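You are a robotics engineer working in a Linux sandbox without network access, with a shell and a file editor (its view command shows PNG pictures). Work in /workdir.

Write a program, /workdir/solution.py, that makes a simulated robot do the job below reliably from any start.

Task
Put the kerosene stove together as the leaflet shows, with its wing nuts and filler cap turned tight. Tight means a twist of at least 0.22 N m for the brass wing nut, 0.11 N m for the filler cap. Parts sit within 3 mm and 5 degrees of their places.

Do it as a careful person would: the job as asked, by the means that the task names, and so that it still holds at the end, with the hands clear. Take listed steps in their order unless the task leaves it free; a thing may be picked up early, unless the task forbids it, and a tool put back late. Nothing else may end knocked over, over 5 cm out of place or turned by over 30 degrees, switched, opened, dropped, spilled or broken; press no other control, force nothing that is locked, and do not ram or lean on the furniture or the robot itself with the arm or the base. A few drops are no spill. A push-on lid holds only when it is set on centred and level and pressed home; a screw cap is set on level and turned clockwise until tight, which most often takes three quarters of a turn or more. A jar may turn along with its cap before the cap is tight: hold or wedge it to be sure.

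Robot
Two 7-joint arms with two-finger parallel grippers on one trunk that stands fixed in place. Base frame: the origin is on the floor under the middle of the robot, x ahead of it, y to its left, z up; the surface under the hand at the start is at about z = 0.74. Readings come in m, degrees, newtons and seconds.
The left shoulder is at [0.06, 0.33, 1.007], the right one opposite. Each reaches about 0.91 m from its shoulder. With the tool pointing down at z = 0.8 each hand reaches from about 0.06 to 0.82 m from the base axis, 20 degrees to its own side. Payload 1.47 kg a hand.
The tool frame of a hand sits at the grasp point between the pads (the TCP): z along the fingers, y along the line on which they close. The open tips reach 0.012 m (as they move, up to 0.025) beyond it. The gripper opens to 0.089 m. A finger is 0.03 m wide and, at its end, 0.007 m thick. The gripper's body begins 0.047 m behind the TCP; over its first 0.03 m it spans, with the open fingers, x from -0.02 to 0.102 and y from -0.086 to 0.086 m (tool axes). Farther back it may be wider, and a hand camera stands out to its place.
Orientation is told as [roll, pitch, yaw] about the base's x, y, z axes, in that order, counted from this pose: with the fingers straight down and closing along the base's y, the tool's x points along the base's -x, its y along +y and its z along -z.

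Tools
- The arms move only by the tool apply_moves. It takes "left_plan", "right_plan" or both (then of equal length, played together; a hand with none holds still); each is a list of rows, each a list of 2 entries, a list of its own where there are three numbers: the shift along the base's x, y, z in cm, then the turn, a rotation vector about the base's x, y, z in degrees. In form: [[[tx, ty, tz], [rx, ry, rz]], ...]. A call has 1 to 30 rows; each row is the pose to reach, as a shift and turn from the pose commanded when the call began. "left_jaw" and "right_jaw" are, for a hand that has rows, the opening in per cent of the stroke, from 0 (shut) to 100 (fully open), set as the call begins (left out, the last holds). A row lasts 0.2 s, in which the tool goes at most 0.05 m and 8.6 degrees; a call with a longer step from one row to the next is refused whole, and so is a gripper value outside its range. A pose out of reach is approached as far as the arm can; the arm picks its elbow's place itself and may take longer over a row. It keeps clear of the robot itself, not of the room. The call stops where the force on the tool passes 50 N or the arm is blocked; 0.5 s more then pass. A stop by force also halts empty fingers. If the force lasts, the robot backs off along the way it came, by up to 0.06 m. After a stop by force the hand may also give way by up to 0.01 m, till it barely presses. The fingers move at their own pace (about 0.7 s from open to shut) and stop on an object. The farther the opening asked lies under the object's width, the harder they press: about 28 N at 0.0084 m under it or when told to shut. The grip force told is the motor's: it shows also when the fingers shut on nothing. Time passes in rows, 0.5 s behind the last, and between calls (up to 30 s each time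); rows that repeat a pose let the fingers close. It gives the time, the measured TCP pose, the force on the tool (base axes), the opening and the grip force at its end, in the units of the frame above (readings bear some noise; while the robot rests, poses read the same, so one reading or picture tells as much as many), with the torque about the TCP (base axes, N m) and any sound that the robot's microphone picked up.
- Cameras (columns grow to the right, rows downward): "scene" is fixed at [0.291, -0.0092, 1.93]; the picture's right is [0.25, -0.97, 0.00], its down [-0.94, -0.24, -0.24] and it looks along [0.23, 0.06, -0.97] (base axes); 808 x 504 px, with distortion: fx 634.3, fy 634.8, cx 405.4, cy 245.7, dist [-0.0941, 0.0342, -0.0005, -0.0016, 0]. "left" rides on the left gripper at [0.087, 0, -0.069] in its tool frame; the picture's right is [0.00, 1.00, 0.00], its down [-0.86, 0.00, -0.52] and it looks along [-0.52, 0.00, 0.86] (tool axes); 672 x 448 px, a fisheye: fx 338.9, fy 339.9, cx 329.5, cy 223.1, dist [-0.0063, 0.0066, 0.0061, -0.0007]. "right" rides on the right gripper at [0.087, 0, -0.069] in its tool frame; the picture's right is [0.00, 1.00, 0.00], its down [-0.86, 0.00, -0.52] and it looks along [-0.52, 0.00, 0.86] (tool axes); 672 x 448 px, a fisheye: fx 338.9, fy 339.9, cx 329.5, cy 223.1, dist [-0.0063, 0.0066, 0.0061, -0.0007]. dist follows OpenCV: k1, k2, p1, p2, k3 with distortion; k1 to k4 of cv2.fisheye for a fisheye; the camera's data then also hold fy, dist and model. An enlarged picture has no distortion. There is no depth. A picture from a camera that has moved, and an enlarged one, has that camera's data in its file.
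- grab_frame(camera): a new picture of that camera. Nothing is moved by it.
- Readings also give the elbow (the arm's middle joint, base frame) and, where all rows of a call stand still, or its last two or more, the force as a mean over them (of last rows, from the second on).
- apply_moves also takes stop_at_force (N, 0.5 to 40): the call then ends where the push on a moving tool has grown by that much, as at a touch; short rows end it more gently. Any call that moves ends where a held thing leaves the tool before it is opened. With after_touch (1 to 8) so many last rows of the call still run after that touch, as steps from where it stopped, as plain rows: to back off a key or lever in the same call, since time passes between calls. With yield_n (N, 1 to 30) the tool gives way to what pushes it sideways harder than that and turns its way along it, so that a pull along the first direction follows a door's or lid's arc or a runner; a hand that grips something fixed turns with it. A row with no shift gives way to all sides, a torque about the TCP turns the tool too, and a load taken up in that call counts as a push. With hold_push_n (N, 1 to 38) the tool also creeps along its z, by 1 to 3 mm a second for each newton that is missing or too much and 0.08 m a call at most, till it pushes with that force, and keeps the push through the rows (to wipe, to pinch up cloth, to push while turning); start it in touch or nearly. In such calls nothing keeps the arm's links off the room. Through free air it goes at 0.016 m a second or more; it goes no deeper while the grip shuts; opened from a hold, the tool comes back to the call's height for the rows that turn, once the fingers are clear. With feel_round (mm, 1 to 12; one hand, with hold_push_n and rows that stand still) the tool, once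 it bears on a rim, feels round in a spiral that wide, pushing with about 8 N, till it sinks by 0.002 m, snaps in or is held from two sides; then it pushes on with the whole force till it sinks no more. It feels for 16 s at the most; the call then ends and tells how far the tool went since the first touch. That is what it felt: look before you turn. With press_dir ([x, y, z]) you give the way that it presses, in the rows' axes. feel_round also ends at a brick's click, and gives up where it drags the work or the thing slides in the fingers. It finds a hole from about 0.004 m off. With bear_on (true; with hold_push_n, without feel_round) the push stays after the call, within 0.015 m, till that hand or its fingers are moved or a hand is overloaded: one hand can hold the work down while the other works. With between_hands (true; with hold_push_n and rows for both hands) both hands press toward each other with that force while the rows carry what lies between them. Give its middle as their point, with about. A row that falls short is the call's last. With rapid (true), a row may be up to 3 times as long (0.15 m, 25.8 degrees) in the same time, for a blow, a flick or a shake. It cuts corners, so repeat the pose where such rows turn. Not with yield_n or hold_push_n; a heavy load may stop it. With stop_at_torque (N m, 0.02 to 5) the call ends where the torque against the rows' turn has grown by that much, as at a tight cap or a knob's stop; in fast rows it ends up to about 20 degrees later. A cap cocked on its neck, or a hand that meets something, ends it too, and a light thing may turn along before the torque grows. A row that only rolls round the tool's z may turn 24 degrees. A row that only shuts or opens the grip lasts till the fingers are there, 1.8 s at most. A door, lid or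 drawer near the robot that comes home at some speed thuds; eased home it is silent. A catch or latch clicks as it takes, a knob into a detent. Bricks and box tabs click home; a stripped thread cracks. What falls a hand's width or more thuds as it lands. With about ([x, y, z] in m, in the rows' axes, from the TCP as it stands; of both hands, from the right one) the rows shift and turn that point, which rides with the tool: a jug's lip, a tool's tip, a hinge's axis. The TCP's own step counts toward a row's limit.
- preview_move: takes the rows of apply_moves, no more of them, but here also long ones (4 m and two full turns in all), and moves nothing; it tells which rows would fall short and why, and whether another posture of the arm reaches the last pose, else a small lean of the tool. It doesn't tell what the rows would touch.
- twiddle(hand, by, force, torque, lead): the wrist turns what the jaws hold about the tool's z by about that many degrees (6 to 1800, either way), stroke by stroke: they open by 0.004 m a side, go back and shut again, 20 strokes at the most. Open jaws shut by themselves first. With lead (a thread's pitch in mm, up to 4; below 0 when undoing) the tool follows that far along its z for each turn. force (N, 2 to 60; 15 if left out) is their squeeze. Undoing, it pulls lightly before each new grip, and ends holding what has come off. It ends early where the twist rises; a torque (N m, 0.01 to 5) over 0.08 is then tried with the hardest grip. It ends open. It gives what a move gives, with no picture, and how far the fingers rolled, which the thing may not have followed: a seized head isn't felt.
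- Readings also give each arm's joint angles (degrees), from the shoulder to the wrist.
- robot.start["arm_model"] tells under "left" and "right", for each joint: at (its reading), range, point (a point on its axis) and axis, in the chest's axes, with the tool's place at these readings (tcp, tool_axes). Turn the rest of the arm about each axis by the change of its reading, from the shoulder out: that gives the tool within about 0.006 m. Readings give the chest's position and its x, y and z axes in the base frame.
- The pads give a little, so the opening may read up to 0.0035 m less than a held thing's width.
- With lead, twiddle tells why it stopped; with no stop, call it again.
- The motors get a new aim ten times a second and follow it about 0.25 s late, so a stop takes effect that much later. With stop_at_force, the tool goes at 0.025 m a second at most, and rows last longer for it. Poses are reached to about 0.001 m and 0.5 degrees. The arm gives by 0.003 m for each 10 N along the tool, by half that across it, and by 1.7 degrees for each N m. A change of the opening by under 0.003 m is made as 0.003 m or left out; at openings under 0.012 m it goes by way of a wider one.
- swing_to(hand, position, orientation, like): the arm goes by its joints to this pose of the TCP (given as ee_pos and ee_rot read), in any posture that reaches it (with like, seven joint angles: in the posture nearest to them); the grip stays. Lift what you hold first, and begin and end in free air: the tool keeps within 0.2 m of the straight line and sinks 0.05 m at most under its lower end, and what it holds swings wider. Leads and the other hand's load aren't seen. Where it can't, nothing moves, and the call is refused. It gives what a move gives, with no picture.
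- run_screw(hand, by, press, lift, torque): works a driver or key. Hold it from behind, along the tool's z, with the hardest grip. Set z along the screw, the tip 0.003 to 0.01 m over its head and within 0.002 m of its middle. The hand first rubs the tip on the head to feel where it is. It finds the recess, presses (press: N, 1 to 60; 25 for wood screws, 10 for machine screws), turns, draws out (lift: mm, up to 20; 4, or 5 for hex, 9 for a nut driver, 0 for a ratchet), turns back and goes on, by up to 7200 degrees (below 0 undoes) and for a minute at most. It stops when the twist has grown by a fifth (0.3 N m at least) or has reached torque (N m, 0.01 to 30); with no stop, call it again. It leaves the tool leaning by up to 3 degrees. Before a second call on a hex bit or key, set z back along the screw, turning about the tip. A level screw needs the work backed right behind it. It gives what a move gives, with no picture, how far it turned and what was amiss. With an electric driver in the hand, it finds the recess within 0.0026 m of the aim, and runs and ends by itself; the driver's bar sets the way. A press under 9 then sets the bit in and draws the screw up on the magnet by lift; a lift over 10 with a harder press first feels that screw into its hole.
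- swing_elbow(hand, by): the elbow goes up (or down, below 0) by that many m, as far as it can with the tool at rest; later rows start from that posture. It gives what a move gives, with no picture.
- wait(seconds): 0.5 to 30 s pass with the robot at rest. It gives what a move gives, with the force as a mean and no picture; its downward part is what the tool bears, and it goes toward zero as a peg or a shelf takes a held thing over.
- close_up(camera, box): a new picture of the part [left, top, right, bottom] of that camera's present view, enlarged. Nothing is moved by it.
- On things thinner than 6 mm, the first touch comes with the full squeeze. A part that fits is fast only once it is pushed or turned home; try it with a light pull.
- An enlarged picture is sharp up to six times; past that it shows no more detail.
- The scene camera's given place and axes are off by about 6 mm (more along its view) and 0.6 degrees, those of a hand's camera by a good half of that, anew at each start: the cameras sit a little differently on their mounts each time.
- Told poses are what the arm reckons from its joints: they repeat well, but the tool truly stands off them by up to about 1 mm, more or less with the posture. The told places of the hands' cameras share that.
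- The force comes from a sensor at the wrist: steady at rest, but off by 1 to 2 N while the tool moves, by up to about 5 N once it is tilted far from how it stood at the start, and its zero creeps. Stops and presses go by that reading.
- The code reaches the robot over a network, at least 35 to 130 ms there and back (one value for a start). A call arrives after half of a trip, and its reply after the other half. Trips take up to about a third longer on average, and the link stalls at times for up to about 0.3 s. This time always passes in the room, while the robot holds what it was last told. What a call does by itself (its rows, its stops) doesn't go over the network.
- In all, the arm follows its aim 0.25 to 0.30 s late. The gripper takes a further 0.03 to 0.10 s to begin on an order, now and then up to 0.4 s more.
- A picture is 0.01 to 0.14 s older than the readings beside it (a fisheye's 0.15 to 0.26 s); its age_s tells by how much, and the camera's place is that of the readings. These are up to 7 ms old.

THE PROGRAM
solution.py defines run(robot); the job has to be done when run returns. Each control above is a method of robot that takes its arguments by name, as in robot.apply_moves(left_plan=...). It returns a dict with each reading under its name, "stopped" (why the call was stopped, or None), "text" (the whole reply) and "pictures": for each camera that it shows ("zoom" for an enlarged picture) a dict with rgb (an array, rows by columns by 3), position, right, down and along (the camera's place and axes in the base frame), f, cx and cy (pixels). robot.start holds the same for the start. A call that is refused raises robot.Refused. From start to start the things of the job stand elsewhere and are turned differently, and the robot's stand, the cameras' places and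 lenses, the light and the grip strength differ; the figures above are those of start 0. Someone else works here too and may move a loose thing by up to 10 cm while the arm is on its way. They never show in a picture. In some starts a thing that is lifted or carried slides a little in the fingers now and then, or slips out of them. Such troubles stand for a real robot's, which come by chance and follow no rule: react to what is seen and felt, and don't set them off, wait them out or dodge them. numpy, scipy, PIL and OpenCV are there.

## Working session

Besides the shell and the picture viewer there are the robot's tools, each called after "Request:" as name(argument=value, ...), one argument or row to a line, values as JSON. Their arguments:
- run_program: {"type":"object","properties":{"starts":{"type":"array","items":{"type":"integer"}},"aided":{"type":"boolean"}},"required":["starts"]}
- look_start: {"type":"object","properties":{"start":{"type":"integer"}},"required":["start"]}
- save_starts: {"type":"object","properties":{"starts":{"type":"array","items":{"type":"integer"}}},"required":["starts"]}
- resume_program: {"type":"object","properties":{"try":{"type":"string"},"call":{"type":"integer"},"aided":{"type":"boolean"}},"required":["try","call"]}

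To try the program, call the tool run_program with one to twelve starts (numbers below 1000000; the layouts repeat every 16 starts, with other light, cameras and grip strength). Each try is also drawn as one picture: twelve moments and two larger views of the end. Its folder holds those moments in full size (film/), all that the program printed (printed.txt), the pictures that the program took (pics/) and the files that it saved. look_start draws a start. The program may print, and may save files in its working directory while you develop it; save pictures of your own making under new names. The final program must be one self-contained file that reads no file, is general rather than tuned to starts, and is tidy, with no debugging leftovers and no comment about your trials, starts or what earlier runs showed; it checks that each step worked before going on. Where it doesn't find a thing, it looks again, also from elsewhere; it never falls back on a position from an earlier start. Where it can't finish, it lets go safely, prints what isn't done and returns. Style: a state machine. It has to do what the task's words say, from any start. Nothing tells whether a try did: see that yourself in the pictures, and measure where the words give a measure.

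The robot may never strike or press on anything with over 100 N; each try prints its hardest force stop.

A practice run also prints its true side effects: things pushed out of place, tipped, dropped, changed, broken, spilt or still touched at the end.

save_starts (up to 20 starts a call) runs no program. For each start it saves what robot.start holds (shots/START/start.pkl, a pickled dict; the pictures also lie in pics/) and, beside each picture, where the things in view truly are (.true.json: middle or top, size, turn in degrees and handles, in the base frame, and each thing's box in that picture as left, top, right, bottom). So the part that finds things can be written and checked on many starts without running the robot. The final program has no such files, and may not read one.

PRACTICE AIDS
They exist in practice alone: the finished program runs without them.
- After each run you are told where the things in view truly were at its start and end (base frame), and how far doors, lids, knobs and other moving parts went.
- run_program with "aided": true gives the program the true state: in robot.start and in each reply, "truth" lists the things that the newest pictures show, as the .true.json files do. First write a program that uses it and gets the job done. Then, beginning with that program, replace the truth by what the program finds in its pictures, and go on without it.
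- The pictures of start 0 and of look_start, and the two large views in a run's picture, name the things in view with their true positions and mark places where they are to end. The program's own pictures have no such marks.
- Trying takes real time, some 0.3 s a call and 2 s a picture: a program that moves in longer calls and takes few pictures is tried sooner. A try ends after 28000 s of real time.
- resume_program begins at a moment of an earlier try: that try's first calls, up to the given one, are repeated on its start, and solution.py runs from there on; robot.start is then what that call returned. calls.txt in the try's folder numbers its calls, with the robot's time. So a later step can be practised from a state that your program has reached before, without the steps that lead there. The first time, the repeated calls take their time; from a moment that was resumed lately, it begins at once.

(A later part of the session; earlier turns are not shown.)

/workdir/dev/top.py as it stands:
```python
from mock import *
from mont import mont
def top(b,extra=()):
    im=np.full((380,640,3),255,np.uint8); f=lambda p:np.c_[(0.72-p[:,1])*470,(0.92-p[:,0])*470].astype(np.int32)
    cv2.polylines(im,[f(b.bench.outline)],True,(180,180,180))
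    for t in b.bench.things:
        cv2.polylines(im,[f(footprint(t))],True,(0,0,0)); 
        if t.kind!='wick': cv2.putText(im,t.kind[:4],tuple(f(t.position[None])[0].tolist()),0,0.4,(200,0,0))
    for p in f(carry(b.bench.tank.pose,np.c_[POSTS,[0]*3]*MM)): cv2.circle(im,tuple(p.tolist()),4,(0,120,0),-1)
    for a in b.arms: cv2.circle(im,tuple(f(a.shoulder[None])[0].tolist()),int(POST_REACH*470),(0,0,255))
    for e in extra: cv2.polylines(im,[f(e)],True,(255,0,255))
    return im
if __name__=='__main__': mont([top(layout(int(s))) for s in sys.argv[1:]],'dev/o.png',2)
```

View /workdir/runs/052_start126/film.png

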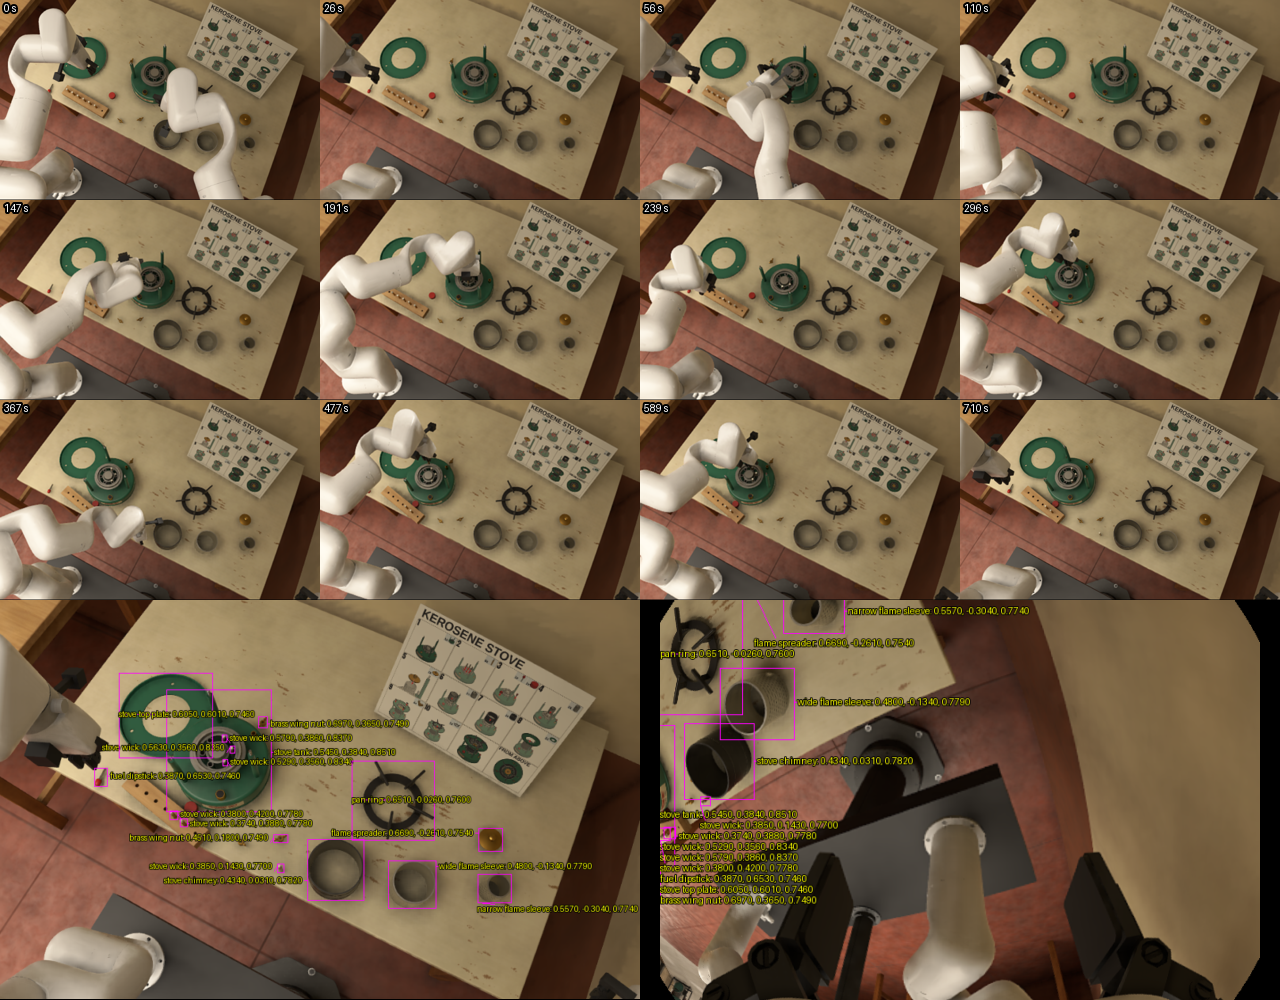

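```bash
cd /workdir && cat src/d_arm.py src/e_bench.py
```

```text
# -------------------------------------------------------------------------------------------------- arms

STROKE = 0.089
REST_HEIGHT = 1.16
CAMERA = frame((0.087, 0, -0.069), pitch=-31.17) @ frame(yaw=90)


def straight(start, end, step=0.04, turn=8.0):
    """Poses along the straight way from one pose to another."""
    shift, rotation = step_between(start, end)
    count = max(1, math.ceil(length(shift) / step), math.ceil(length(rotation) / turn))
    poses = np.array([twist(np.r_[0, 0, 0, rotation * (index + 1) / count]) @ start for index in range(count)])
    poses[:, :3, 3] = start[:3, 3] + shift * np.arange(1, count + 1)[:, None] / count
    return poses


class Link:
    """The robot and its newest readings."""

    def __init__(self, robot):
        self.robot, self.readings = robot, dict(robot.start)

    def call(self, control, **arguments):
        try:
            reply = getattr(self.robot, control)(**arguments)
        except self.robot.Refused as refusal:
            raise Trouble(f"{control} was refused: {refusal}") from None
        self.readings.update(reply)
        return reply


@dataclass
class Load:
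    """What a hand holds, with its pose in the tool frame: now, and as it was taken."""
    thing: Thing
    pose: np.ndarray
    grip: Grip
    taken: np.ndarray = None


class Arm:
    """One arm with its gripper and camera."""

    UPPER, FOREARM, HAND = (0.293, 0.0525), (0.3425, 0.0775), (0.247, 0.076)

    def __init__(self, link, side):
        self.link, self.side = link, side
        self.outward = 1 if side == "left" else -1
        self.shoulder = np.array([0.06, 0.33 * self.outward, 1.007])
        self.aim = self.pose
        self.mount = np.eye(4)
        self.white = None
        self.lens = View(link.readings["pictures"][side], None, self.mount, None)
        self.load = None

    def reading(self, name):
        return np.array(self.link.readings[f"{self.side}_{name}"], float)

    @property
    def pose(self):
        return tool_pose(self.reading("ee_pos"), *self.reading("ee_rot"))

    @property
    def opening(self):
        return float(self.reading("width"))

    @property
    def yaw(self):
        return tool_angles(self.aim)[2]

    @property
    def holding(self):
        """Whether the load is still between the fingers, as it was taken or by another of its grips."""
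        if not self.load or self.opening < 1.5 * MM:
            return False
        return (abs(self.opening - self.load.grip.width) < LOOSE
                or any(abs(self.opening - grip.width) < MM for grip in LIES[self.load.thing.kind][0].grips))

    def joints(self, poses):
        """The joint angles that give the poses with the elbow straight up, and the room that joints and body leave."""
        across, along = poses[..., :3, 0], poses[..., :3, 2]
        hub = poses[..., :3, 3] - self.HAND[0] * along - self.shoulder
        upper, lower = math.hypot(*self.UPPER), math.hypot(*self.FOREARM)
        kinks = math.atan2(*self.UPPER[::-1]), math.atan2(*self.FOREARM[::-1])
        forearm = unit(hub * (1, 1, 0))
        for _ in range(10):
            offset = unit(forearm - dot(forearm, along)[..., None] * along)
            wrist = hub - self.HAND[1] * offset
            reach, heading = length(wrist), np.arctan2(wrist[..., 1], wrist[..., 0])
            elbow = np.arccos(np.clip((upper ** 2 + lower ** 2 - reach ** 2) / (2 * upper * lower), -1, 1)) - sum(kinks)
            lift = (np.arctan2(length(wrist[..., :2]), wrist[..., 2]) - kinks[0]
                    - np.arccos(np.clip((upper ** 2 + reach ** 2 - lower ** 2) / (2 * upper * reach), -1, 1)))
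            slope = lift + np.pi - elbow
            forearm = np.stack([np.sin(slope) * np.cos(heading), np.sin(slope) * np.sin(heading), np.cos(slope)], -1)
        normal = np.stack([-np.sin(heading), np.cos(heading), 0 * heading], -1)
        hinge = unit(np.cross(forearm, along))
        roll = np.arctan2(dot(np.cross(normal, hinge), forearm), dot(normal, hinge))
        bend = np.arccos(np.clip(dot(forearm, along), -1, 1))
        spin = np.arctan2(dot(np.cross(offset, across), along), dot(offset, across))
        angles = np.degrees(np.stack([heading, lift, 0 * lift, np.pi - elbow, roll, bend, spin], -1))
        room = np.min([(upper + lower - 0.006 - reach) * 400, (length(wrist[..., :2]) - 0.12) * 400,
                       174 - angles[..., 3], angles[..., 5] - 12, 110 - np.abs(angles[..., 4]),
                       152 - np.abs(angles[..., 6]), 110 - np.abs(angles[..., 0]),
                       (length((hub + self.shoulder) * (1, 0.4, 0)) - 0.1) * 400,
                       (length(hub[..., :2] + (0, 2 * self.shoulder[1])) - 0.25) * 250], 0)
        return angles * np.where(np.arange(7) % 2, 1, -self.outward), room

    def room(self, poses):
        """Roughly how many degrees the tightest joint has to spare at each pose; below zero it is out of reach."""
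        return self.joints(poses)[1]

    def within_reach(self, pose, room):
        """The pose, drawn in toward the shoulder or pushed out from it until the joints have that much room."""
        outward = unit((pose[:3, 3] - self.shoulder) * (1, 1, 0))
        poses = frame(np.array(sorted(span(-0.2, 0.12, 0.005), key=abs))[:, None] * outward) @ pose
        return poses[np.argmax((self.room(poses) >= room) & self.reaches_as_it_is(poses))]

    def swept(self, waypoints, step, turn):
        """Poses along the way through the waypoints, going round the shoulder and never past the wrist's stop."""
        offset, angles = waypoints[:, :3, 3] - self.shoulder, tool_angles(waypoints)
        spin = wrap(angles[:, 2] - bearing(offset) - 180)
        knots = np.column_stack([bearing(offset), length(offset[:, :2]), offset[:, 2], angles[:, :2], spin])
        shares = np.linspace(0, len(knots) - 1, 60 * len(knots) - 59)
        for _ in range(2):
            heading, radius, height, roll, pitch, spin = (np.interp(shares, range(len(knots)), k) for k in knots.T)
            offset = np.c_[radius * np.cos(np.radians(heading)), radius * np.sin(np.radians(heading)), height]
            poses = tool_pose(self.shoulder + offset, roll, pitch, spin + heading + 180)
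            shifts, turns = step_between(poses[:-1], poses[1:])
            rows = np.r_[0, np.cumsum(np.maximum(length(shifts) / step, length(turns) / turn) + 1e-9)]
            shares = np.interp(np.linspace(0, rows[-1], math.ceil(rows[-1]) + 1), rows, shares)
        return poses[1:]

    def follow(self, poses, opening=None, **options):
        """Goes through the poses, one a row; tells why the robot stopped on the way, if it did."""
        poses = np.reshape(poses, (-1, 4, 4))
        if opening is not None:
            options[f"{self.side}_jaw"] = float(np.clip(100 * opening / STROKE, 0, 100))
        while len(poses):
            shifts, turns = step_between(self.aim, poses[:30])
            for index in range(1, len(turns)):
                if length(turns[index] - turns[index - 1]) > 180:
                    turns[index] *= 1 - 360 / length(turns[index])
            count = max(1, int(np.argmax(np.r_[length(turns), 360] > 200)))
            rows = [[(100 * shift).tolist(), turn.tolist()] for shift, turn in zip(shifts[:count], turns[:count])]
            stopped = self.link.call("apply_moves", **{f"{self.side}_plan": rows}, **options)["stopped"]
            self.aim, poses = poses[count - 1], poses[count:]
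            if stopped or not self.is_at(self.aim):
                self.aim = self.pose
                return stopped or "it fell short"
        return None

    def is_at(self, pose):
        shift, turn = step_between(self.pose, pose)
        return length(shift) < 8 * MM and length(turn) < 5

    @property
    def twisted(self):
        """Whether the shoulder has wound itself up, so that its first joint may soon reach a stop."""
        return abs(self.reading("joint angles")[0] - self.joints(self.pose)[0][0]) > 70

    def reaches_as_it_is(self, poses):
        """Whether the poses need no other posture: on a twisted shoulder the elbow can't go to the side."""
        hub = poses[..., :3, 3] - self.HAND[0] * poses[..., :3, 2] - self.shoulder
        return self.twisted * np.hypot(hub[..., 1], length(hub[..., ::2]) - self.UPPER[0]) < 0.425

    def go(self, pose):
        return self.follow(straight(self.aim, pose, 0.015))

    def touch(self, *poses, step=5 * MM):
        """Goes slowly from pose to pose; tells whether it met something on the way."""
        legs = [straight(*ends, step) for ends in itertools.pairwise([self.aim, *poses])]
        return bool(self.follow(np.vstack(legs), stop_at_force=4.0))

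    def set_jaws(self, opening):
        self.follow(self.aim, opening)

    def line_up(self, pose):
        if self.go(pose):
            raise Trouble(f"the {self.side} hand was stopped while lining up")

    def roll(self, pose, angle, pace, **options):
        """Takes up the pose, then turns the wrist clockwise by the angle, at most by pace in a row."""
        poses = pose @ frame(yaw=span(0, angle, pace))
        return self.follow([*straight(self.aim, pose), *poses[1:], poses[-1]], **options)

    def rise(self, height):
        """Goes straight up, by as much of the height as is within reach."""
        poses = straight(self.aim, shifted(self.aim, z=height), 0.02)
        poses = poses[:max(1, int(np.argmin(np.r_[self.room(poses), -np.inf] > min(0, self.room(self.aim) - 1))))]
        return self.follow([*poses, poses[-1]])

    def swing(self, pose):
        """Goes by the joints to a pose in free air, into the posture with the elbow up."""
        reply = self.link.call("swing_to", hand=self.side, position=pose[:3, 3].tolist(),
                               orientation=tool_angles(pose).tolist(), like=self.joints(pose)[0].tolist())
        self.aim = self.pose if reply["stopped"] else pose
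        if reply["stopped"]:
            raise Trouble(f"the {self.side} arm was stopped in a swing ({reply['stopped']})")

    @property
    def rest_pose(self):
        return self.round_shoulder(22, 0.31, REST_HEIGHT)

    def round_shoulder(self, heading, radius, height, pitch=0.0):
        """A pose with the camera on the far side; the heading counts toward the arm's own side."""
        heading *= self.outward
        return tool_pose((*(self.shoulder[:2] + polar(radius, heading)), height), 0, pitch, heading + 180)

    def hand(self, pose=None, opening=None):
        shape = hand_shape(self.opening if opening is None else opening)
        return Thing("hand", shape, self.pose if pose is None else pose)

    def look(self, points=None, margin=0.0):
        """A picture from the hand's camera: the whole view, or an enlarged one of the points with a margin."""
        if points is None:
            picture = self.link.call("grab_frame", camera=self.side)["pictures"][self.side]
            return View(picture, self.hand(), self.mount, self.white)
        seen = carry(inverse(self.pose @ CAMERA @ self.mount), points)
        pixels, size, border = self.lens.pixels(seen), self.lens.size, 8 + margin * self.lens.focal / length(seen).min()
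        low, high = np.clip(pixels.min(0) - border, 0, size), np.clip(pixels.max(0) + border, 0, size)
        half = np.clip((high - low).max() / 2, 45, size.min() / 2)
        middle = np.clip((low + high) / 2, half, size - half)
        box = [int(value) for value in (*(middle - half), *(middle + half))]
        picture = self.link.call("close_up", camera=self.side, box=box)["pictures"]["zoom"]
        return View(picture, self.hand(), self.mount, self.white)


# ------------------------------------------------------------------------------------ the table and paths

ROOMY = 0.03
HEADROOM = TABLE + 0.265


def hull(points):
    return cv2.convexHull(points[:, :2].astype(np.float32))[:, 0]


def footprint(*things):
    return hull(np.vstack([thing.skin for thing in things]))


def outside(outline, point):
    """How far the point lies outside the outline; inside it is below zero."""
    return -cv2.pointPolygonTest(outline, (float(point[0]), float(point[1])), True)


def gap(one, other):
    return min(outside(outline, point) for outline, points in ((one, other), (other, one)) for point in points)


class Bench:
    """What stands where, and the ways round it.

    The parts' common outline lies on the table, and neither the leaflet nor a wall stands within it.
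    """

    def __init__(self, arms):
        self.arms = arms
        self.things = []
        self.holders = {}
        self.stake_out(np.float32([(0.1, -0.3), (0.7, -0.3), (0.7, 0.4), (0.1, 0.4)]))

    def stake_out(self, outline):
        """Notes the outline, and how far back and to the sides the hands may go."""
        xs, ys = np.linspace(outline, np.roll(outline, 1, 0), 30).reshape(-1, 2).T
        self.outline, self.across = outline, span(ys.min(), ys.max(), 0.02)
        self.back = np.where(np.abs(ys - self.across[:, None]) < 0.15, xs, 0).max(1) + 0.09
        self.sides = min(ys.min() - 0.22, -0.6), max(ys.max() + 0.22, 0.6)

    def all(self, kind):
        return [thing for thing in self.things if thing.kind == kind]

    @property
    def tank(self):
        return self.all("tank")[0]

    def others(self, *left_out):
        return [thing for thing in self.things if thing not in left_out]

    def contents(self, holder):
        return [part for part in self.holders if self.holders[part] is holder]

    def put(self, thing, pose):
        """Notes a thing's pose; what sits in or on it goes along."""
        for part in self.contents(thing):
            part.pose = pose @ inverse(thing.pose) @ part.pose
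        thing.pose = pose

    def loose(self, kind):
        return [thing for thing in self.all(kind) if self.holders.get(thing) is not self.tank]

    def forget(self, thing):
        for part in (*self.contents(thing), thing):
            self.things.remove(part)
            self.holders.pop(part, None)

    def clearance(self, poses, opening, obstacles, load=None):
        """How near the hand and its load come to anything at each pose; only the fingertips may near the table."""
        skin = hand_shape(opening).skin
        body = np.flatnonzero(skin[:, 2] < -0.015)
        if load:
            shape = load.thing.shape
            skin = np.vstack([skin, carry(load.pose, shape.skin[::max(1, len(shape.skin) // 600)])])
        points = carry(poses, skin)
        x, y, z = np.moveaxis(points, -1, 0).copy()
        nearest = np.maximum(np.interp(y, self.across, self.back) - x, z - HEADROOM).clip(max=ROOMY)
        nearest = np.minimum(nearest, np.minimum(y - self.sides[0], self.sides[1] - y)) - (z < TABLE - 2 * MM)
        for thing in obstacles:
            low, high = thing.extent(ROOMY)
            near = (z < high[2]) & (y > low[1]) & (y < high[1]) & (x > low[0]) & (x < high[0])
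            if near.any():
                nearest[near] = np.minimum(nearest[near], thing.distance(points[near], ROOMY))
        nearest[:, body] -= 2.5 * MM * (nearest[:, body] < ROOMY)
        nearest[:, body] = np.minimum(nearest[:, body], z[:, body] - TABLE - 8 * MM)
        return nearest.min(-1)

    def obstacles(self, arm):
        return self.others(arm.load and arm.load.thing) + [other.hand() for other in self.arms if other is not arm]

    def route(self, arm, ends, opening, obstacles, load):
        """The rows of a way from one end to the other, up, across and down, or None if none is free."""
        clearance = functools.partial(self.clearance, opening=opening, obstacles=obstacles, load=load)
        slack, tightest = clearance(ends), min(0, arm.room(ends).min() - 1)

        def ways():
            low, high = np.sort(ends[:, 2, 3])
            if length(ends[1, :2, 3] - ends[0, :2, 3]) < 0.05:
                yield ends
            for height, room in itertools.product([*np.arange(high, 1.24, 0.035), *span(high, low, 0.05)[1:]], (2, 15)):
                climbs = [[arm.within_reach(shifted(end, z=share * max(0, height - end[2, 3])), share * room)
                           for share in (0.25, 0.5, 0.75, 1)] for end in ends]
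                across = arm.swept(np.array([climb[-1] for climb in climbs]), 0.15, 40)[:-1]
                yield np.array([ends[0], *climbs[0], *(arm.within_reach(pose, room) for pose in across),
                                *climbs[1][::-1], ends[1]])

        for way in ways():
            poses = arm.swept(way, 0.015, 6)
            allowed = [room + 0.2 * (length(shifts[:, :2]) + 2 * MM * length(turns))
                       for room, (shifts, turns) in zip(slack, (step_between(poses, end) for end in ends))]
            needed = np.minimum(np.min(allowed, 0), ROOMY) - 3 * MM
            if arm.room(poses).min() >= tightest and all(
                    (clearance(poses[part::4]) >= needed[part::4]).all() for part in range(min(4, len(poses)))):
                pace = load.grip.pace if load else 1
                return arm.swept(way, 0.04 * pace, 8 * pace)
        return None

    def move(self, arm, goal, opening=None):
        """Takes the hand, and what it holds, to the goal, if need be by way of its rest pose."""
        widest, obstacles = max(arm.opening, opening or 0), self.obstacles(arm)
        for stops in ([arm.aim, goal], [arm.aim, arm.rest_pose, goal]):
            legs = [self.route(arm, np.array(ends), widest, obstacles, arm.load) for ends in itertools.pairwise(stops)]
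            if all(leg is not None for leg in legs):
                stopped = arm.follow(np.vstack([*legs, goal[None]]), opening)
                if stopped:
                    raise Trouble(f"the {arm.side} hand was stopped on its way ({stopped})")
                return
        raise NoWay(f"the {arm.side} hand has no free way")

    def park(self, arm):
        if not arm.is_at(arm.rest_pose):
            self.move(arm, arm.rest_pose)

    def travel(self, arm, goal, opening=None):
        """Moves one hand, with the other one out of the way.

        Rows may twist the shoulder where the upper arm passes upright, so from rest it leans over by a swing.
        """
        for other in self.arms:
            if other is not arm:
                self.park(other)
        if not arm.reaches_as_it_is(shifted(goal, z=0.1)) if arm.load else arm.twisted or arm.is_at(arm.rest_pose):
            self.park(arm)
            arm.swing(arm.round_shoulder(0, 0.53 if arm.joints(goal)[0][1] > 0 else 0.31, REST_HEIGHT))
        self.move(arm, goal, opening)

    def viewpoints(self, arm, point, distances):
        """Free poses from which the hand's camera faces the point, with the camera's lean from upright for each."""
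        grid = np.array(list(itertools.product(range(0, 360, 20), (-15, 0, 15, 30, 45), (-25, 0, 25), distances)))
        poses = tool_pose((0, 0, 0), grid[:, 2], grid[:, 1], grid[:, 0])
        cameras = poses @ CAMERA
        poses[:, :3, 3] = point - grid[:, 3:] * cameras[:, :3, 2] - cameras[:, :3, 3]
        poses = poses[(arm.room(poses) > 8) & (poses[:, 2, 3] > TABLE + 0.14)]
        if len(poses):
            poses = poses[self.clearance(poses, arm.opening, self.obstacles(arm)) >= ROOMY]
        return poses, tilt(poses @ CAMERA)
```

```bash
cd /workdir && ls runs/052_start126/pics/*.png | xargs -n1 basename | tr '\n' ' '; echo; awk '{printf "%s:%s:%s ", $1,$2,substr($4,1,5)}' runs/052_start126/calls.txt | cut -c1-3600; echo; ls runs/052_start126/film; cat dev/seg.sh; ls dev
```

```text
000_left.png 000_right.png 000_scene.png 009_left.png 011_left.png 014_left.png 016_left.png 018_left.png 023_right.png 026_right.png 028_right.png 031_right.png 033_right.png 036_zoom.png 038_zoom.png 041_zoom.png 043_zoom.png 049_zoom.png 051_zoom.png 054_zoom.png 056_zoom.png 060_zoom.png 064_zoom.png 067_zoom.png 069_left.png 070_zoom.png 079_left.png 082_left.png 083_zoom.png 091_left.png 095_left.png 096_zoom.png 103_left.png 106_left.png 109_zoom.png 115_zoom.png 118_left.png 119_zoom.png 126_left.png 129_left.png 131_zoom.png 138_zoom.png 140_left.png 141_zoom.png 148_left.png 150_zoom.png 160_zoom.png 167_left.png 169_left.png 170_zoom.png 177_left.png 180_left.png 183_zoom.png 234_zoom.png 241_left.png 242_zoom.png 249_left.png 251_zoom.png 301_left.png 303_zoom.png 354_zoom.png 361_left.png 362_zoom.png 369_left.png 371_zoom.png 421_left.png 423_zoom.png 472_zoom.png 480_left.png 481_zoom.png 487_left.png 489_zoom.png 539_zoom.png 
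1:1.4:apply 2:2.8:apply 3:6.7:swing 4:10.2:swing 5:11.5:swing 6:13.6:apply 7:13.7:grab_ 8:15.7:apply 9:15.8:grab_ 10:19.0:apply 11:19.0:grab_ 12:21.4:apply 13:21.5:grab_ 14:23.8:apply 15:23.9:grab_ 16:26.2:apply 17:27.5:swing 18:29.5:apply 19:29.6:grab_ 20:31.8:apply 21:31.9:grab_ 22:34.9:apply 23:35.0:grab_ 24:37.2:apply 25:37.3:grab_ 26:39.5:apply 27:39.6:grab_ 28:49.8:apply 29:49.9:close 30:52.9:apply 31:53.0:close 32:56.4:apply 33:56.7:close 34:59.2:apply 35:59.3:close 36:65.7:apply 37:67.4:swing 38:71.4:apply 39:71.5:close 40:74.7:apply 41:74.8:close 42:78.0:apply 43:78.1:close 44:80.5:apply 45:80.7:close 46:101.4:apply 47:103.8:apply 48:103.9:close 49:110.0:apply 50:112.0:apply 51:112.1:close 52:116.7:apply 53:116.8:close 54:121.3:apply 55:121.4:grab_ 56:121.6:close 57:124.3:apply 58:130.4:apply 59:131.6:apply 60:134.0:apply 61:135.6:apply 62:137.9:apply 63:137.9:grab_ 64:147.2:apply 65:147.2:grab_ 66:147.3:close 67:149.9:apply 68:155.9:apply 69:156.9:apply 70:158.1:apply 71:159.5:apply 72:161.7:apply 73:161.8:grab_ 74:170.3:apply 75:172.3:apply 76:172.4:grab_ 77:172.6:close 78:173.5:apply 79:178.1:apply 80:179.1:apply 81:181.1:apply 82:184.8:apply 83:184.8:grab_ 84:187.3:apply 85:189.2:apply 86:189.2:grab_ 87:190.7:apply 88:190.8:close 89:192.1:apply 90:194.1:apply 91:195.9:apply 92:196.9:apply 93:198.3:apply 94:198.4:close 95:201.6:apply 96:201.7:grab_ 97:201.8:close 98:202.7:apply 99:207.3:apply 100:208.3:apply 101:210.3:apply 102:214.1:apply 103:214.2:grab_ 104:216.8:apply 105:218.0:apply 106:218.1:grab_ 107:219.6:apply 108:219.7:close 109:220.9:apply 110:222.9:apply 111:224.7:apply 112:225.8:apply 113:227.2:apply 114:227.2:close 115:230.6:apply 116:230.6:grab_ 117:230.8:close 118:231.7:apply 119:236.3:apply 120:237.3:apply 121:239.3:apply 122:244.7:apply 123:244.7:grab_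 124:247.1:apply 125:247.1:close 126:248.4:apply 127:250.3:apply 128:251.2:apply 129:252.0:apply 130:254.0:apply 131:255.2:apply 132:256.3:apply 133:257.7:apply 134:257.8:close 135:263.3:apply 136:264.3:apply 137:265.9:apply 138:271.7:apply 139:272.9:apply 140:273.0:grab_ 141:274.7:apply 142:274.8:grab_ 143:274.9:close 144:275.8:apply 145:280.4:apply 146:281.4:apply 147:283.5:apply 148:287.9:apply 149:288.1:grab_ 150:290.7:apply 151:292.7:apply 152:292.8:grab_ 153:295.9:apply 154:296.0:close 155:297.3:apply 156:298.9:apply 157:299.7:apply 158:301.2:apply 159:302.5:apply 160:303.3:apply 161:304.1:apply 162:305.6:apply 163:306.4:apply 164:307.2:apply 165:308.5:apply 166:309.3:apply 167:310.1:apply 168:311.5:apply 169:312.3:apply 170:313.1:apply 171:314.6:apply 172:315.4:apply 173:316.2:apply 174:317.5:apply 175:318.3:apply 176:319.1:apply 177:320.5:apply 178:321.3:apply 179:322.1:apply 180:323.6:apply 181:324.4:apply 182:325.2:apply 183:326.6:apply 184:327.4:apply 185:328.2:apply 186:329.5:apply 187:330.3:apply 188:331.1:apply 189:332.6:apply 190:333.4:apply 191:334.2:apply 192:335.6:apply 193:336.4:apply 194:337.3:apply 195:338.6:apply 196:339.4:apply 197:340.2:apply 198:341.6:apply 199:342.5:apply 200:344.1:apply 201:348.8:apply 202:348.9:close 203:351.1:apply 204:353.1:apply 205:354.4:apply 206:355.4:apply 207:356.8:apply 208:361.6:apply 209:361.7:grab_ 210:361.9:close 211:362.7:apply 212:367.4:apply 213:368.4:apply 214:370.4:apply 215:374.2:apply 216:374.3:grab_ 217:375.9:apply 218:376.0:close 219:377.4:apply 220:378.9:apply 221:379.7:apply 222:380.6:apply 223:382.0:apply 224:382.8:apply 225:383.6:apply 226:385.1:apply 227:385.9:apply 228:386.7:apply 229:388.1:apply 230:388.9:apply 231:389.7:apply 232:391.3:apply 233:392.1:apply 234:392.9:apply 235:394.4:ap

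00_0s.png
01_26s.png
02_56s.png
03_110s.png
04_147s.png
05_191s.png
06_239s.png
07_296s.png
08_367s.png
09_477s.png
10_589s.png
11_710s.png
#!/bin/bash
# seg.sh dir from to [width]: log between call numbers
awk -v a=$2 -v b=$3 '/^#[0-9]+ /{n=substr($1,2)+0} n>=a&&n<=b' /workdir/runs/$1/log.txt | sed -E 's/ *\| q .*//; s/ +/ /g; s/-0\.0+([, ])/0\1/g; s/([ ,RFTdrs])0\.0+([, ])/\10\2/g' | grep -vE "${X:-^$}" | cut -c1-${4:-140}
ba.py
build.sh
cal.py
cal2.py
cal33.pk
cal34.pk
cal35.pk
cal36.pk
cal38.pk
cal39.pk
cal40.pk
cal43.pk
cal44.pk
cal45.pk
cal46.pk
cal47.pk
col.py
conf.py
dbg.pk
dbg1.py
det.py
e1.py
e10.py
e11.py
e12.py
e13.py
e14.py
e15.py
e16.py
e17.py
e18.py
e2.py
e20.py
e21.py
e22.py
e23.py
e24.py
e25.py
e26.py
e27.py
e3.py
e4.py
e5.py
e6.py
e7.py
e8.py
e9.py
ed.py
fitdip.py
fitprof.py
fitw.py
fitw2.py
gv.py
held.py
held2.py
hooks.py
ins.py
kin.py
last.sh
lay.py
lay2.py
layout0.pk
layout1.pk
layout10.pk
layout11.pk
layout2.pk
layout3.pk
layout33.pk
layout34.pk
layout35.pk
layout36.pk
layout38.pk
layout39.pk
layout4.pk
layout40.pk
layout43.pk
layout44.pk
layout45.pk
layout46.pk
layout47.pk
layout5.pk
layout6.pk
layout64.pk
layout65.pk
layout66.pk
layout67.pk
layout68.pk
layout69.pk
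layout7.pk
layout70.pk
layout71.pk
layout72.pk
layout73.pk
layout74.pk
layout75.pk
layout76.pk
layout77.pk
layout78.pk
layout79.pk
layout8.pk
layout80.pk
layout81.pk
layout82.pk
layout83.pk
layout84.pk
layout85.pk
layout86.pk
layout87.pk
layout9.pk
lib.py
m1.txt
m2.txt
map.py
mock.py
mockf.py
mont.py
nuts.py
o.png
old_task.py
pecks.py
pk.py
pv.py
reg.py
rv.py
seg.sh
slips.py
st.py
sv.py
t.py
t1.py
t2.py
t5.py
things_030_start5.pk
things_031_start33.pk
things_031_start34.pk
things_031_start35.pk
things_031_start36.pk
things_031_start38.pk
things_031_start39.pk
things_031_start40.pk
things_031_start43.pk
things_031_start44.pk
things_031_start45.pk
things_031_start46.pk
things_031_start47.pk
top.py
tw.py
v_.py
vis.py
xlib.py
```

```bash
cd /workdir && cat src/b_parts.py
```

```text
# ------------------------------------------------------------------------------------------------- parts

WICK_TUBES = [polar(34, angle) for angle in range(0, 360, 60)]
POSTS = [polar(96, angle) for angle in (90, 210, 330)]
NECK = polar(93, -90)
GAUGE_TUBE = polar(94.5, 30)
RACK_HOLES = [(x, 0, 8) for x in range(-90, 71, 32)]
BARS = range(0, 360, 72)


def sleeve(outer, height):
    return Shape([Tube(outer, outer - 3, 0, height)],
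                 [circle(outer, height), circle(outer - 3, height), circle(outer, 0)],
                 [Flank((outer, outer), (4, height - 4))])


def wing(yaw):
    profile = [(6.5, 9.3), (7.5, 15), (10, 17.5), (13, 18), (16, 16.5), (17, 13), (15, 8.5), (7.5, 3)]
    return [polyline(*[(x, y, z) for x, z in profile], yaw=yaw, step=1.5) for y in (-1.7, 1.7)]


SHAPES = {
    "tank": Shape(
        [Tube(114, 0, 0, 60), Tube(36, 0, 60, 91), Tube(64, 41, 91, 98.2), Tube(53.9, 48.8, 98, 106.2),
         Tube(27, 0, 91, 98.2), Tube(19, 0, 98, 110.2), Tube(10.4, 8.7, 60, 76.2, NECK),
         Tube(6.6, 4.4, 60, 84.2, GAUGE_TUBE)]
        + [Tube(7.3, 5.3, 60, 101.2, at) for at in WICK_TUBES]
        + [tube for at in POSTS for tube in (Tube(7, 0, 60, 190, at), Tube(3, 0, 190, 211, at))],
        [circle(19, 110.2), circle(22.05, 98.2), circle(27, 98.2), circle(41, 98.2), circle(48.8, 106.2),
         circle(53.9, 106.2), circle(64, 98.2)]
        + [circle(radius, 101.2, at) for at in WICK_TUBES for radius in (5.3, 7.3)]
        + [circle(radius, 76.2, NECK) for radius in (8.7, 10.4)]
        + [circle(radius, 84.2, GAUGE_TUBE) for radius in (4.4, 6.6)]
        + [edge for at in POSTS for edge in (circle(7, 190, at), circle(2.2, 211, at))],
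        [flank for at in POSTS for flank in (Flank((7, 7), (110, 186), at), Flank((3, 3), (193, 209), at))],
        period=360),
    "rack": Shape(
        [Box((-120, 120), (-25, 25), (0, 32))],
        [polyline((-120, -25, z), (120, -25, z), (120, 25, z), (-120, 25, z), (-120, -25, z)) for z in (0, 32)],
        period=180),
    "wick": Shape([Tube(3.9, 0, 2, 58.5), Tube(3, 0, 0, 60)], [circle(4, 51.3)],
                  lathe((0, 0), (3, 0), (4, 2.2), (4, 51.3)) + lathe((3.85, 51.3), (3.85, 59.15), (0, 60))),
    "dipstick": Shape(
        [Tube(3, 0, 2.7, 33.5), Tube(1.5, 0, 0, 2.7), Tube(7.4, 0, 36.5, 48.2), Tube(5, 0, 33.5, 51)], [circle(5, 51)],
        lathe((0, 0), (1.5, 0), (3, 2.7), (3, 33.5)) + lathe((0, 33.5), (5.5, 33.5), (7.5, 36.5), (7.5, 48.2), (5, 51)),
        step=4 * MM, heart=42.25 * MM),
    "cap": Shape(
        [Tube(15.4, 11.5, 0, 16.5), Tube(14.7, 0, 14, 17)], [circle(11.5, 0), circle(15.45, 0), circle(14.75, 17)],
        lathe((15.45, 0), (15.45, 16.3), (14.75, 17))),
    "narrow sleeve": sleeve(26, 68),
    "wide sleeve": sleeve(46, 78),
    "chimney": sleeve(60, 84),
    "spreader": Shape([Tube(22, 0, 0, 6), Tube(28, 0, 6, 9), Tube(7.5, 0, 9, 28)],
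                      [circle(28, 9), circle(28, 6)], [Flank((7.5, 7.5), (16, 25))]),
    "plate": Shape(
        [Tube(120.5, 62.2, 0, 2.5), Tube(120.5, 117.5, 0, 12)],
        [circle(120.5, 12), circle(117.5, 12), circle(120.5, 0), circle(62.2, 2.5)]
        + [circle(4, 2.5, at) for at in POSTS], period=120),
    "nut": Shape(
        [Tube(7, 3.15, 0, 9), Box((6, 17), (-1.7, 1.7), (7, 17)), Box((6, 17), (-1.7, 1.7), (7, 17), 180)],
        [circle(7.5, 0), circle(6.8, 9.3), circle(3.35, 9.3), *wing(0), *wing(180)],
        lathe((7.5, 0), (6.8, 9.3)), period=180, step=4 * MM),
    "pan ring": Shape(
        [Tube(60, 54, 0, 6), Tube(72, 54, 6, 10)]
        + [box for yaw in BARS for box in (Box((34, 101), (-3, 3), (29, 41), yaw),
                                           Box((56, 70), (-3, 3), (10, 29), yaw))],
        [circle(72, 10), circle(54, 10)]
        + [polyline((36, y, z), (99, y, z), yaw=yaw, step=5) for yaw in BARS for y in (-3, 3) for z in (29, 41)],
        period=72),
}


def fingertip(opening):
    """How far the fingertips reach beyond the TCP; the fingers swing on links."""
    return math.sqrt(0.055 ** 2 - (0.035465 - (0.089 - opening) / 2) ** 2) - 0.030039


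def hand_shape(opening):
    """The hand with its camera, in the tool frame."""
    return hand_with_gap(round(2 * opening / MM) / 2)


@functools.cache
def hand_with_gap(gap):
    half, tip = gap / 2, fingertip(gap * MM) / MM
    fingers = [box for side in (-1, 1) for box in (
        Box((-15, 15), (side * half, side * (half + 7)), (tip - 42, tip)),
        Box((-11, 11), (side * (half + 7), side * (half + 13.5)), (tip - 42, tip - 9)),
        Box((-15, 15), (side * (half - 10), side * (half + 19)), (tip - 58, tip - 38)),
        Box((-8, 8), (side * half, side * min(half + 50, 87)), (-95, tip - 52)))]
    body = [Box((-28, 32), (-51, 51), (-150, -45)), Box((-58, -28), (-20, 20), (-120, -80)),
            Box((92, 112), (-18, 18), (-102, -62)), Box((70, 92), (-18, 18), (-102, -74)),
            Box((30, 80), (-5, 5), (-135, -100)), Tube(48, 0, -290, -150)]
    shape = Shape(fingers + body, step=22 * MM)
    front = np.vstack([box.skin(9 * MM) for box in fingers[2::4] + fingers[3::4] + body[:4]])
    skin = np.vstack([shape.skin[shape.skin[:, 2] < -0.1], front[front[:, 2] > -0.1]]
                     + [box.skin(6 * MM) for box in fingers[0::4] + fingers[1::4]])
    shape.skin = skin[np.min([solid.distance(skin) for solid in shape.solids], 0) > -MM]
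    shape.solids = fingers + body[:1]
    return shape


LOOSE = 4.5 * MM


@dataclass
class Grip:
    """A way to hold a part: the tool's pose in the part's frame and the part's width there, give or take tolerance.

    The hand comes down from lift above, with the jaws at opening, goes the last bit, thrust, along its fingers,
    and feels up to sink farther for the table. It carries the part at a share of its usual pace, or draws it along
    the table, and opens by play to let go.
    """
    pose: np.ndarray
    width: float
    opening: float
    cost: float = 0.0
    lift: float = 0.095
    thrust: float = 0.0
    sink: float = 0.0
    tolerance: float = LOOSE
    pace: float = 1.0
    draws: bool = False
    play: float = 8 * MM

    @property
    def release(self):
        return max(self.width + self.play, 13 * MM)

    def turned(self, yaw):
        return replace(self, pose=frame(yaw=yaw) @ self.pose)


def pinches(point, depth, width, opening, pitches=(0, 10, -10, 20, -20, 30, -30), base=np.eye(4), cost=0.0, **manner):
    """Grips on a point, closing along y, with the lowest corner of the fingertips depth under it (all in mm)."""
    grips = []
    for pitch, yaw in itertools.product(pitches, (0, 180)):
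        cos, sin = polar(1, abs(pitch))
        inward = min(15, depth / max(2 * sin, 1e-9))
        upward = (depth - inward * sin) / cos
        pad = np.array([np.sign(pitch) * (inward - 15), 0, fingertip(width * MM) / MM - upward])
        pose = base @ tool_pose(np.array(point) * MM, 0, pitch, yaw) @ frame(-pad * MM)
        grips.append(Grip(pose, width * MM, opening * MM, cost + abs(pitch) / 7, **manner))
    return grips


def resting(kind, slant):
    """The pose of a part that touches the table, relative to its spot, when its top leans by slant toward x."""
    pose = frame(pitch=slant) @ frame(yaw=90 * (kind == "nut" and slant > 0)) @ frame(-SHAPES[kind].heart)
    return shifted(pose, z=-carry(pose, SHAPES[kind].skin)[:, 2].min())


ANY_TURN, HALF_TURN = range(0, 360, 15), range(0, 180, 15)


@dataclass
class Lie:
    """A way for a part to rest, and the grips for it, each also after the turns about the part's axis.

    A fallen part is righted: let go on the table at that slant, it tips on to its foot, or to its side first.
    Where the fingers reach under the part, they have to let go at drop (in mm) over its seat.
    """
    slant: float
    grips: list = ()
    turns: range = (0,)
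    righted: float = None
    drop: float = None
    on_table: bool = True


def by_ends(kind, slant, level, depth, cost=0):
    """Grips on both ends of a lying part, at a level over the table; they serve to move it, not to right it."""
    pose = resting(kind, slant)
    xs = carry(pose, SHAPES[kind].skin)[:, 0]
    middle, width = frame(((xs.min() + xs.max()) / 2, 0, 0), yaw=90), np.ptp(xs) / MM
    return pinches((0, 0, level), depth, width, min(width + 16, 89), base=inverse(pose) @ middle, cost=cost)


def lying(kind, slant, heights, depth, width, **manner):
    """The lie of a small part on its side, to be pinched at the first of the heights on its axis, or in need at any."""
    pose = resting(kind, slant)
    points = carry(pose, np.outer(heights, (0, 0, MM))) / MM
    level = points[0, 2]
    grips = pinches(points[0], depth, width, width + 13, (35, 45, 25, 55, 0, 15, -15, -30, -45), inverse(pose),
                    sink=2 * MM * (level - depth < 1))
    depth = min(depth, level - 1.5)
    for point in points:
        grips += pinches(point, depth, width, width + 8, (0, 15, -15, 30, -30), inverse(pose), cost=7)
    return Lie(slant, grips + by_ends(kind, slant, level, depth, cost=8), **manner)


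def toppled(kind, grips):
    """The lie of a sleeve on its side, to be righted by the grips at its rim."""
    return Lie(90, grips + by_ends(kind, 90, 2 * SHAPES[kind].radius / MM - 6, 10), (0, 180), righted=10)


STEEP = (-40, -30, -50, 40, 30, 50)
LIES = {
    "tank": [Lie(0)],
    "rack": [Lie(0)],
    "wick": [Lie(0, pinches((0, 0, 56), 10, 8, 22, (0, 10, -10, 20, -20)), HALF_TURN),
             lying("wick", 90, (52, 30, 4), 3.4, 8, drop=26)],
    "dipstick": [lying("dipstick", 83.5, 42.25, 6.7, 15)],
    "cap": [Lie(0, pinches((0, 0, 11), 7, 30.4, 44, (0,))
                + pinches((0, 0, 11), 9, 30.4, 44, (20, -20, 40, -40), cost=3), HALF_TURN),
            lying("cap", 90, 8.5, 9, 30.4, righted=20),
            lying("cap", 180, 8.5, 7, 30.4, righted=100, turns=ANY_TURN)],
    "narrow sleeve": [Lie(0, pinches((0, 0, 58), 12, 52, 70), HALF_TURN),
                      toppled("narrow sleeve", pinches((0, 0, 52), 18, 52, 70, STEEP))],
    "spreader": [Lie(0, pinches((0, 0, 22), 9, 15, 34), HALF_TURN),
                 lying("spreader", 137, 7.5, 10, 56, righted=50)],
    "wide sleeve": [Lie(0, pinches((0, 43.2, 73), 5, 5.7, 22), ANY_TURN),
                    toppled("wide sleeve", pinches((0, 43.8, 74), 7, 4.5, 20, STEEP, thrust=0.03))],
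    "chimney": [Lie(0, pinches((0, 57.5, 79), 5, 5, 22), ANY_TURN),
                toppled("chimney", pinches((0, 58, 80), 8, 4.5, 20, STEEP, thrust=0.03))],
    "plate": [Lie(0, pinches((0, 0, 1), 1, 57.65, 65, (0,), frame((0, -90 * MM, 0.7 * MM), roll=-1.2), sink=5 * MM,
                             tolerance=0.25 * MM, pace=0.5), range(0, 360, 20)),
              Lie(7.7, pinches((0, 0, 1), 1, 58.6, 80, (0,), frame((0, -93.5 * MM, -4.5 * MM), roll=-17), pace=0.7,
                               play=14 * MM), range(0, 360, 20), drop=9.5, on_table=False)],
    "nut": [Lie(0, pinches((0, 0, 5), 3, 14.5, 26) + pinches((0, 0, 13), 8, 34, 44, base=frame(yaw=90), cost=1.5)
                + pinches((0, 0, 14), 3, 3.8, 13, (0,), cost=6)),
            lying("nut", 94, 13, 5.8, 34, righted=20), lying("nut", 120, 13, 3.4, 34, righted=33)],
    "pan ring": [Lie(0, pinches((53, 0, 36), 9, 6, 22, (0,))
                     + pinches((53, 0, 36), 11, 6, 22, (10, -10, 20, -20), cost=3), BARS)],
}
LIES["dipstick"][0].grips += pinches((-11, 0, 7.5), 6.3, 15, 27, (0,), inverse(resting("dipstick", 83.5)), cost=2)
RACK_GRIPS = [grip for x in (0, -32, 32) for grip in pinches((x, 0, 24), 12, 50, 64, cost=abs(x) / 32, draws=True)]
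RIM_GRIPS = [grip for aside in (0, 15, -15, 30, -30)
             for grip in pinches((0, 119, 8), 4, 5, 18, (0,), frame(yaw=aside - 90), abs(aside) / 8, draws=True)]
HANDLES = {NECK: (70, 6, 21, (0, 15, -15)), GAUGE_TUBE: (76, 10, 13, (0, 15, -15)),
           **{spot: (130, 20, 14, (50, -45)) for spot in POSTS}}


def lie_of(thing):
    aloft = thing.position[2] > TABLE + 0.05
    return min(LIES[thing.kind], key=lambda lie: abs(lie.slant - lean(thing.pose)) + 10 * (aloft and lie.on_table))


def perched(thing):
    """Whether a thing rests on another or leans on one."""
    return thing.skin[:, 2].min() > TABLE + 1.5 * MM or abs(lie_of(thing).slant - lean(thing.pose)) > 3


def laid_down(thing):
    """The pose, relative to its spot, in which a thing comes to rest when it is let go on the table."""
    slants = [lie.slant for lie in LIES[thing.kind] if lie.on_table]
    return resting(thing.kind, min(slants, key=lambda slant: abs(slant - lean(thing.pose))))


def propped(pose, side, slope):
    """The plate's pose with its edge raised on one side, given as a bearing in its own frame."""
    pivot = frame(yaw=side) @ frame((-SHAPES["plate"].radius, 0, 0))
    return pose @ pivot @ frame(pitch=-slope) @ inverse(pivot)


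@functools.cache
def handle_grips(spot):
    """The grips on one of the tank's upright stubs that the hand can come down to without meeting the tank."""
    height, depth, width, pitches = HANDLES[spot]
    tank, ways = Thing("tank", SHAPES["tank"], np.eye(4)), frame(np.outer(span(0, 0.13, 0.015), (0, 0, 1)))
    return [grip for base in frame(np.r_[spot, 0] * MM, yaw=np.arange(0, 180, 20))
            for grip in pinches((0, 0, height), depth, width, width + 20, pitches, base, lift=0.13, draws=True)
            if tank.distance(carry(ways @ grip.pose, hand_shape(grip.opening).skin)).min() > MM]


@dataclass
class Thread:
    """How a part is screwed down, with lengths in mm.

    When set on, it stands slack above its home. The fingertips work at tips above its foot, and the jaws change
    between shut and wide. A winged part is driven by its wings, which lie loosely between the jaws.
    """
    pitch: float
    slack: float
    tips: float
    shut: float
    wide: float
    torque: float
    winged: bool


CAP_THREAD = Thread(2.0, 4.5, 4.0, 0, 42, 0.2, False)
NUT_THREAD = Thread(1.0, 6.5, 10.5, 8, 40, 0.34, True)


@dataclass(eq=False)
class Seat:
    """Where a part belongs on the tank, with heights in mm.

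    Its foot is home at level. Counted from there, it is brought at hover, meets its guide at entry, is surely in
    the guide below inside, and is let go at drop or, without one, where it bears.
    """
    kind: str
    spot: tuple
    level: float
    hover: float
    entry: float
    inside: float
    drop: float = None
    yaws: range = ANY_TURN
    thread: Thread = None
    guide: str = "tank"

    @property
    def rest(self):
        """How far over its home the part is when the hand lets go."""
        return (self.thread.slack if self.thread else self.drop or 0) * MM

    def pose(self, yaw=0):
        return frame(np.array([*self.spot, self.level]) * MM, yaw=yaw)


MIDDLE = (0, 0)
LEAFLET = [
    *(Seat("wick", spot, 60, 62, 41, 30, drop=9) for spot in WICK_TUBES),
    Seat("dipstick", GAUGE_TUBE, 60, 45, 24, 14, drop=3),
    Seat("cap", NECK, 62, 40, 14, 8, thread=CAP_THREAD),
    Seat("narrow sleeve", MIDDLE, 98.2, 40, 14, 3),
    Seat("spreader", MIDDLE, 160.2, 35, 6, 3),
    Seat("wide sleeve", MIDDLE, 98.2, 105, 71, 6.5, drop=5),
    Seat("chimney", MIDDLE, 98.2, 105, 78, 7, drop=6.5),
    Seat("plate", MIDDLE, 190, 42, 21, 3, yaws=range(0, 360, 120)),
    *(Seat("nut", spot, 192.5, 40, 18.5, 14, thread=NUT_THREAD) for spot in POSTS),
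    Seat("pan ring", MIDDLE, 186.5, 50, 6, 3, yaws=range(-90, 270, 72), guide="plate"),
]
ON_THE_TABLE = Seat("any", MIDDLE, 0, 95, 8, 14)
```

```bash
cd /workdir && cat dev/mont.py; cat dev/rv.py; cat dev/st.py; cat runs/052_start126/pics/103_left.json
```

```text
import sys, numpy as np
from PIL import Image, ImageDraw
def mont(files,out,cols=3,w=None):
    ims=[Image.open(f).convert('RGB') if isinstance(f,str) else Image.fromarray(f) for f in files]
    if w: ims=[i.resize((w,int(i.height*w/i.width)),Image.LANCZOS) for i in ims]
    W=max(i.width for i in ims);H=max(i.height for i in ims)
    rows=(len(ims)+cols-1)//cols
    o=Image.new('RGB',(W*min(cols,len(ims)),H*rows))
    for k,i in enumerate(ims):
        if isinstance(files[k],str): ImageDraw.Draw(i).text((3,3),files[k].split('/')[-1],fill=(255,255,0))
        o.paste(i,((k%cols)*W,(k//cols)*H))
    o.save(out)
if __name__=='__main__':
    mont(sys.argv[4:],sys.argv[1],int(sys.argv[2]),int(sys.argv[3]))
# views of a run, by call number, rebuilt from its log and pics
import sys, json, glob, re, os, pickle
sys.path.insert(0,'/workdir/dev')
from lib import *
from PIL import Image
from mont import mont
np.set_printoptions(precision=2,suppress=True,linewidth=170)
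def desc(p): return f"[{(p[:3,3]*1000).round(1)} | {Rotation.from_matrix(p[:3,:3]).as_euler('xyz',degrees=True).round(1)}]"
def pose_of(t):
    a,b=t.split('|'); return frame(np.array(a.split(','),float)/1000,*np.array(b.split(','),float))
class Run:
    def __init__(s,name):
        s.d=d='/workdir/runs/'+name; s.log=open(d+'/log.txt').read().splitlines()
        calls=[int(l.split()[0]) for l in open(d+'/calls.txt') if l.split()[-1] in('grab_frame','close_up')]
        files=[f[:-4] for f in sorted(glob.glob(d+('/kept' if os.path.isdir(d+'/kept') else '/pics')+'/*.png'),key=lambda f:int(os.path.basename(f).split('_')[0])) if not os.path.basename(f).startswith('000_')]
        s.files=dict(zip(calls,files)); s.calls=calls; s.moves=[]; s.mounts={}; side=None
        for l in s.log:
            m=re.match(r'#(\d+) t\d+ ([lr])\S* .*?P(\S+) R(\S+) .* w([\d.]+)/',l)
            if m: side=m[2]; s.moves.append((int(m[1]),side,tool_pose(np.array(m[3].split(','),float)/1000,*np.array(m[4].split(','),float)),float(m[5])/1000))
            m=re.match(r'\s*mount \[(.*?)\] \[(.*?)\]',l)
            if m: s.mounts[side]=pose_of(m[2]); s.tank=pose_of(m[1])
        s.white={}
        if len(calls)>=10:
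            for k,cs in (('l',calls[:5]),('r',calls[5:10])): s.white[k]=table_colour([s.view(c) for c in cs])
    def view(s,n):
        f=s.files[n]; j=json.load(open(f+'.json')); j['rgb']=np.array(Image.open(f+'.png').convert('RGB')); j.setdefault('f',j.get('fx'))
        _,side,pose,w=[m for m in s.moves if m[0]<n][-1]
        return View(j,Thing('hand',hand_shape(w),pose),s.mounts.get(side,np.eye(4)),s.white.get(side))
    def survey(s): return [s.view(c) for c in s.calls[:10]]
def draw(v,things,others=(),scale=1):
    im=cv2.resize(v.rgb,None,fx=scale,fy=scale,interpolation=cv2.INTER_CUBIC)
    for t in things:
        e=v.visible_edges(t,[o for o in others if o is not t])
        for u in v.project(carry(t.pose,e[:,:3])): cv2.circle(im,tuple((((u+0.5)*scale-0.5)*16).round().astype(int).tolist()),18,(0,255,255),-1,cv2.LINE_AA,4)
    return im
# planner state of a run, offline
import sys,glob,pickle,os
from mock import *
import lib
from top import top,mont
class U(pickle.Unpickler):
    def persistent_load(s,p): return getattr(lib,p[1]) if p[0]=='c' else SHAPES[p[1]] if p[0]=='s' else (LEAFLET+[ON_THE_TABLE])[p[1]] if p[0]=='l' else None
def state(run,call=9999):
    f=[f for f in sorted(glob.glob(f'/workdir/runs/{run}/p0*.pkl')) if int(os.path.basename(f)[1:5])<=call][-1]
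    b=U(open(f,'rb')).load()[0]
    for a in b.arms: put(b,a,a.rest_pose)
    for a in b.arms: a.__dict__.setdefault('strength',28)
    b.planner.__dict__.setdefault('rack_home',None)
    return b
{"position": [0.5935, 0.2501, 1.1165], "right": [0.7908, -0.6121, 0.0001], "down": [-0.523, -0.6756, 0.5197], "along": [-0.318, -0.411, -0.8544], "f": 338.9, "cx": 329.5, "cy": 223.1, "fy": 339.9, "dist": [-0.0063, 0.0066, 0.0061, -0.0007], "model": "fisheye", "age_s": 0.218}
```

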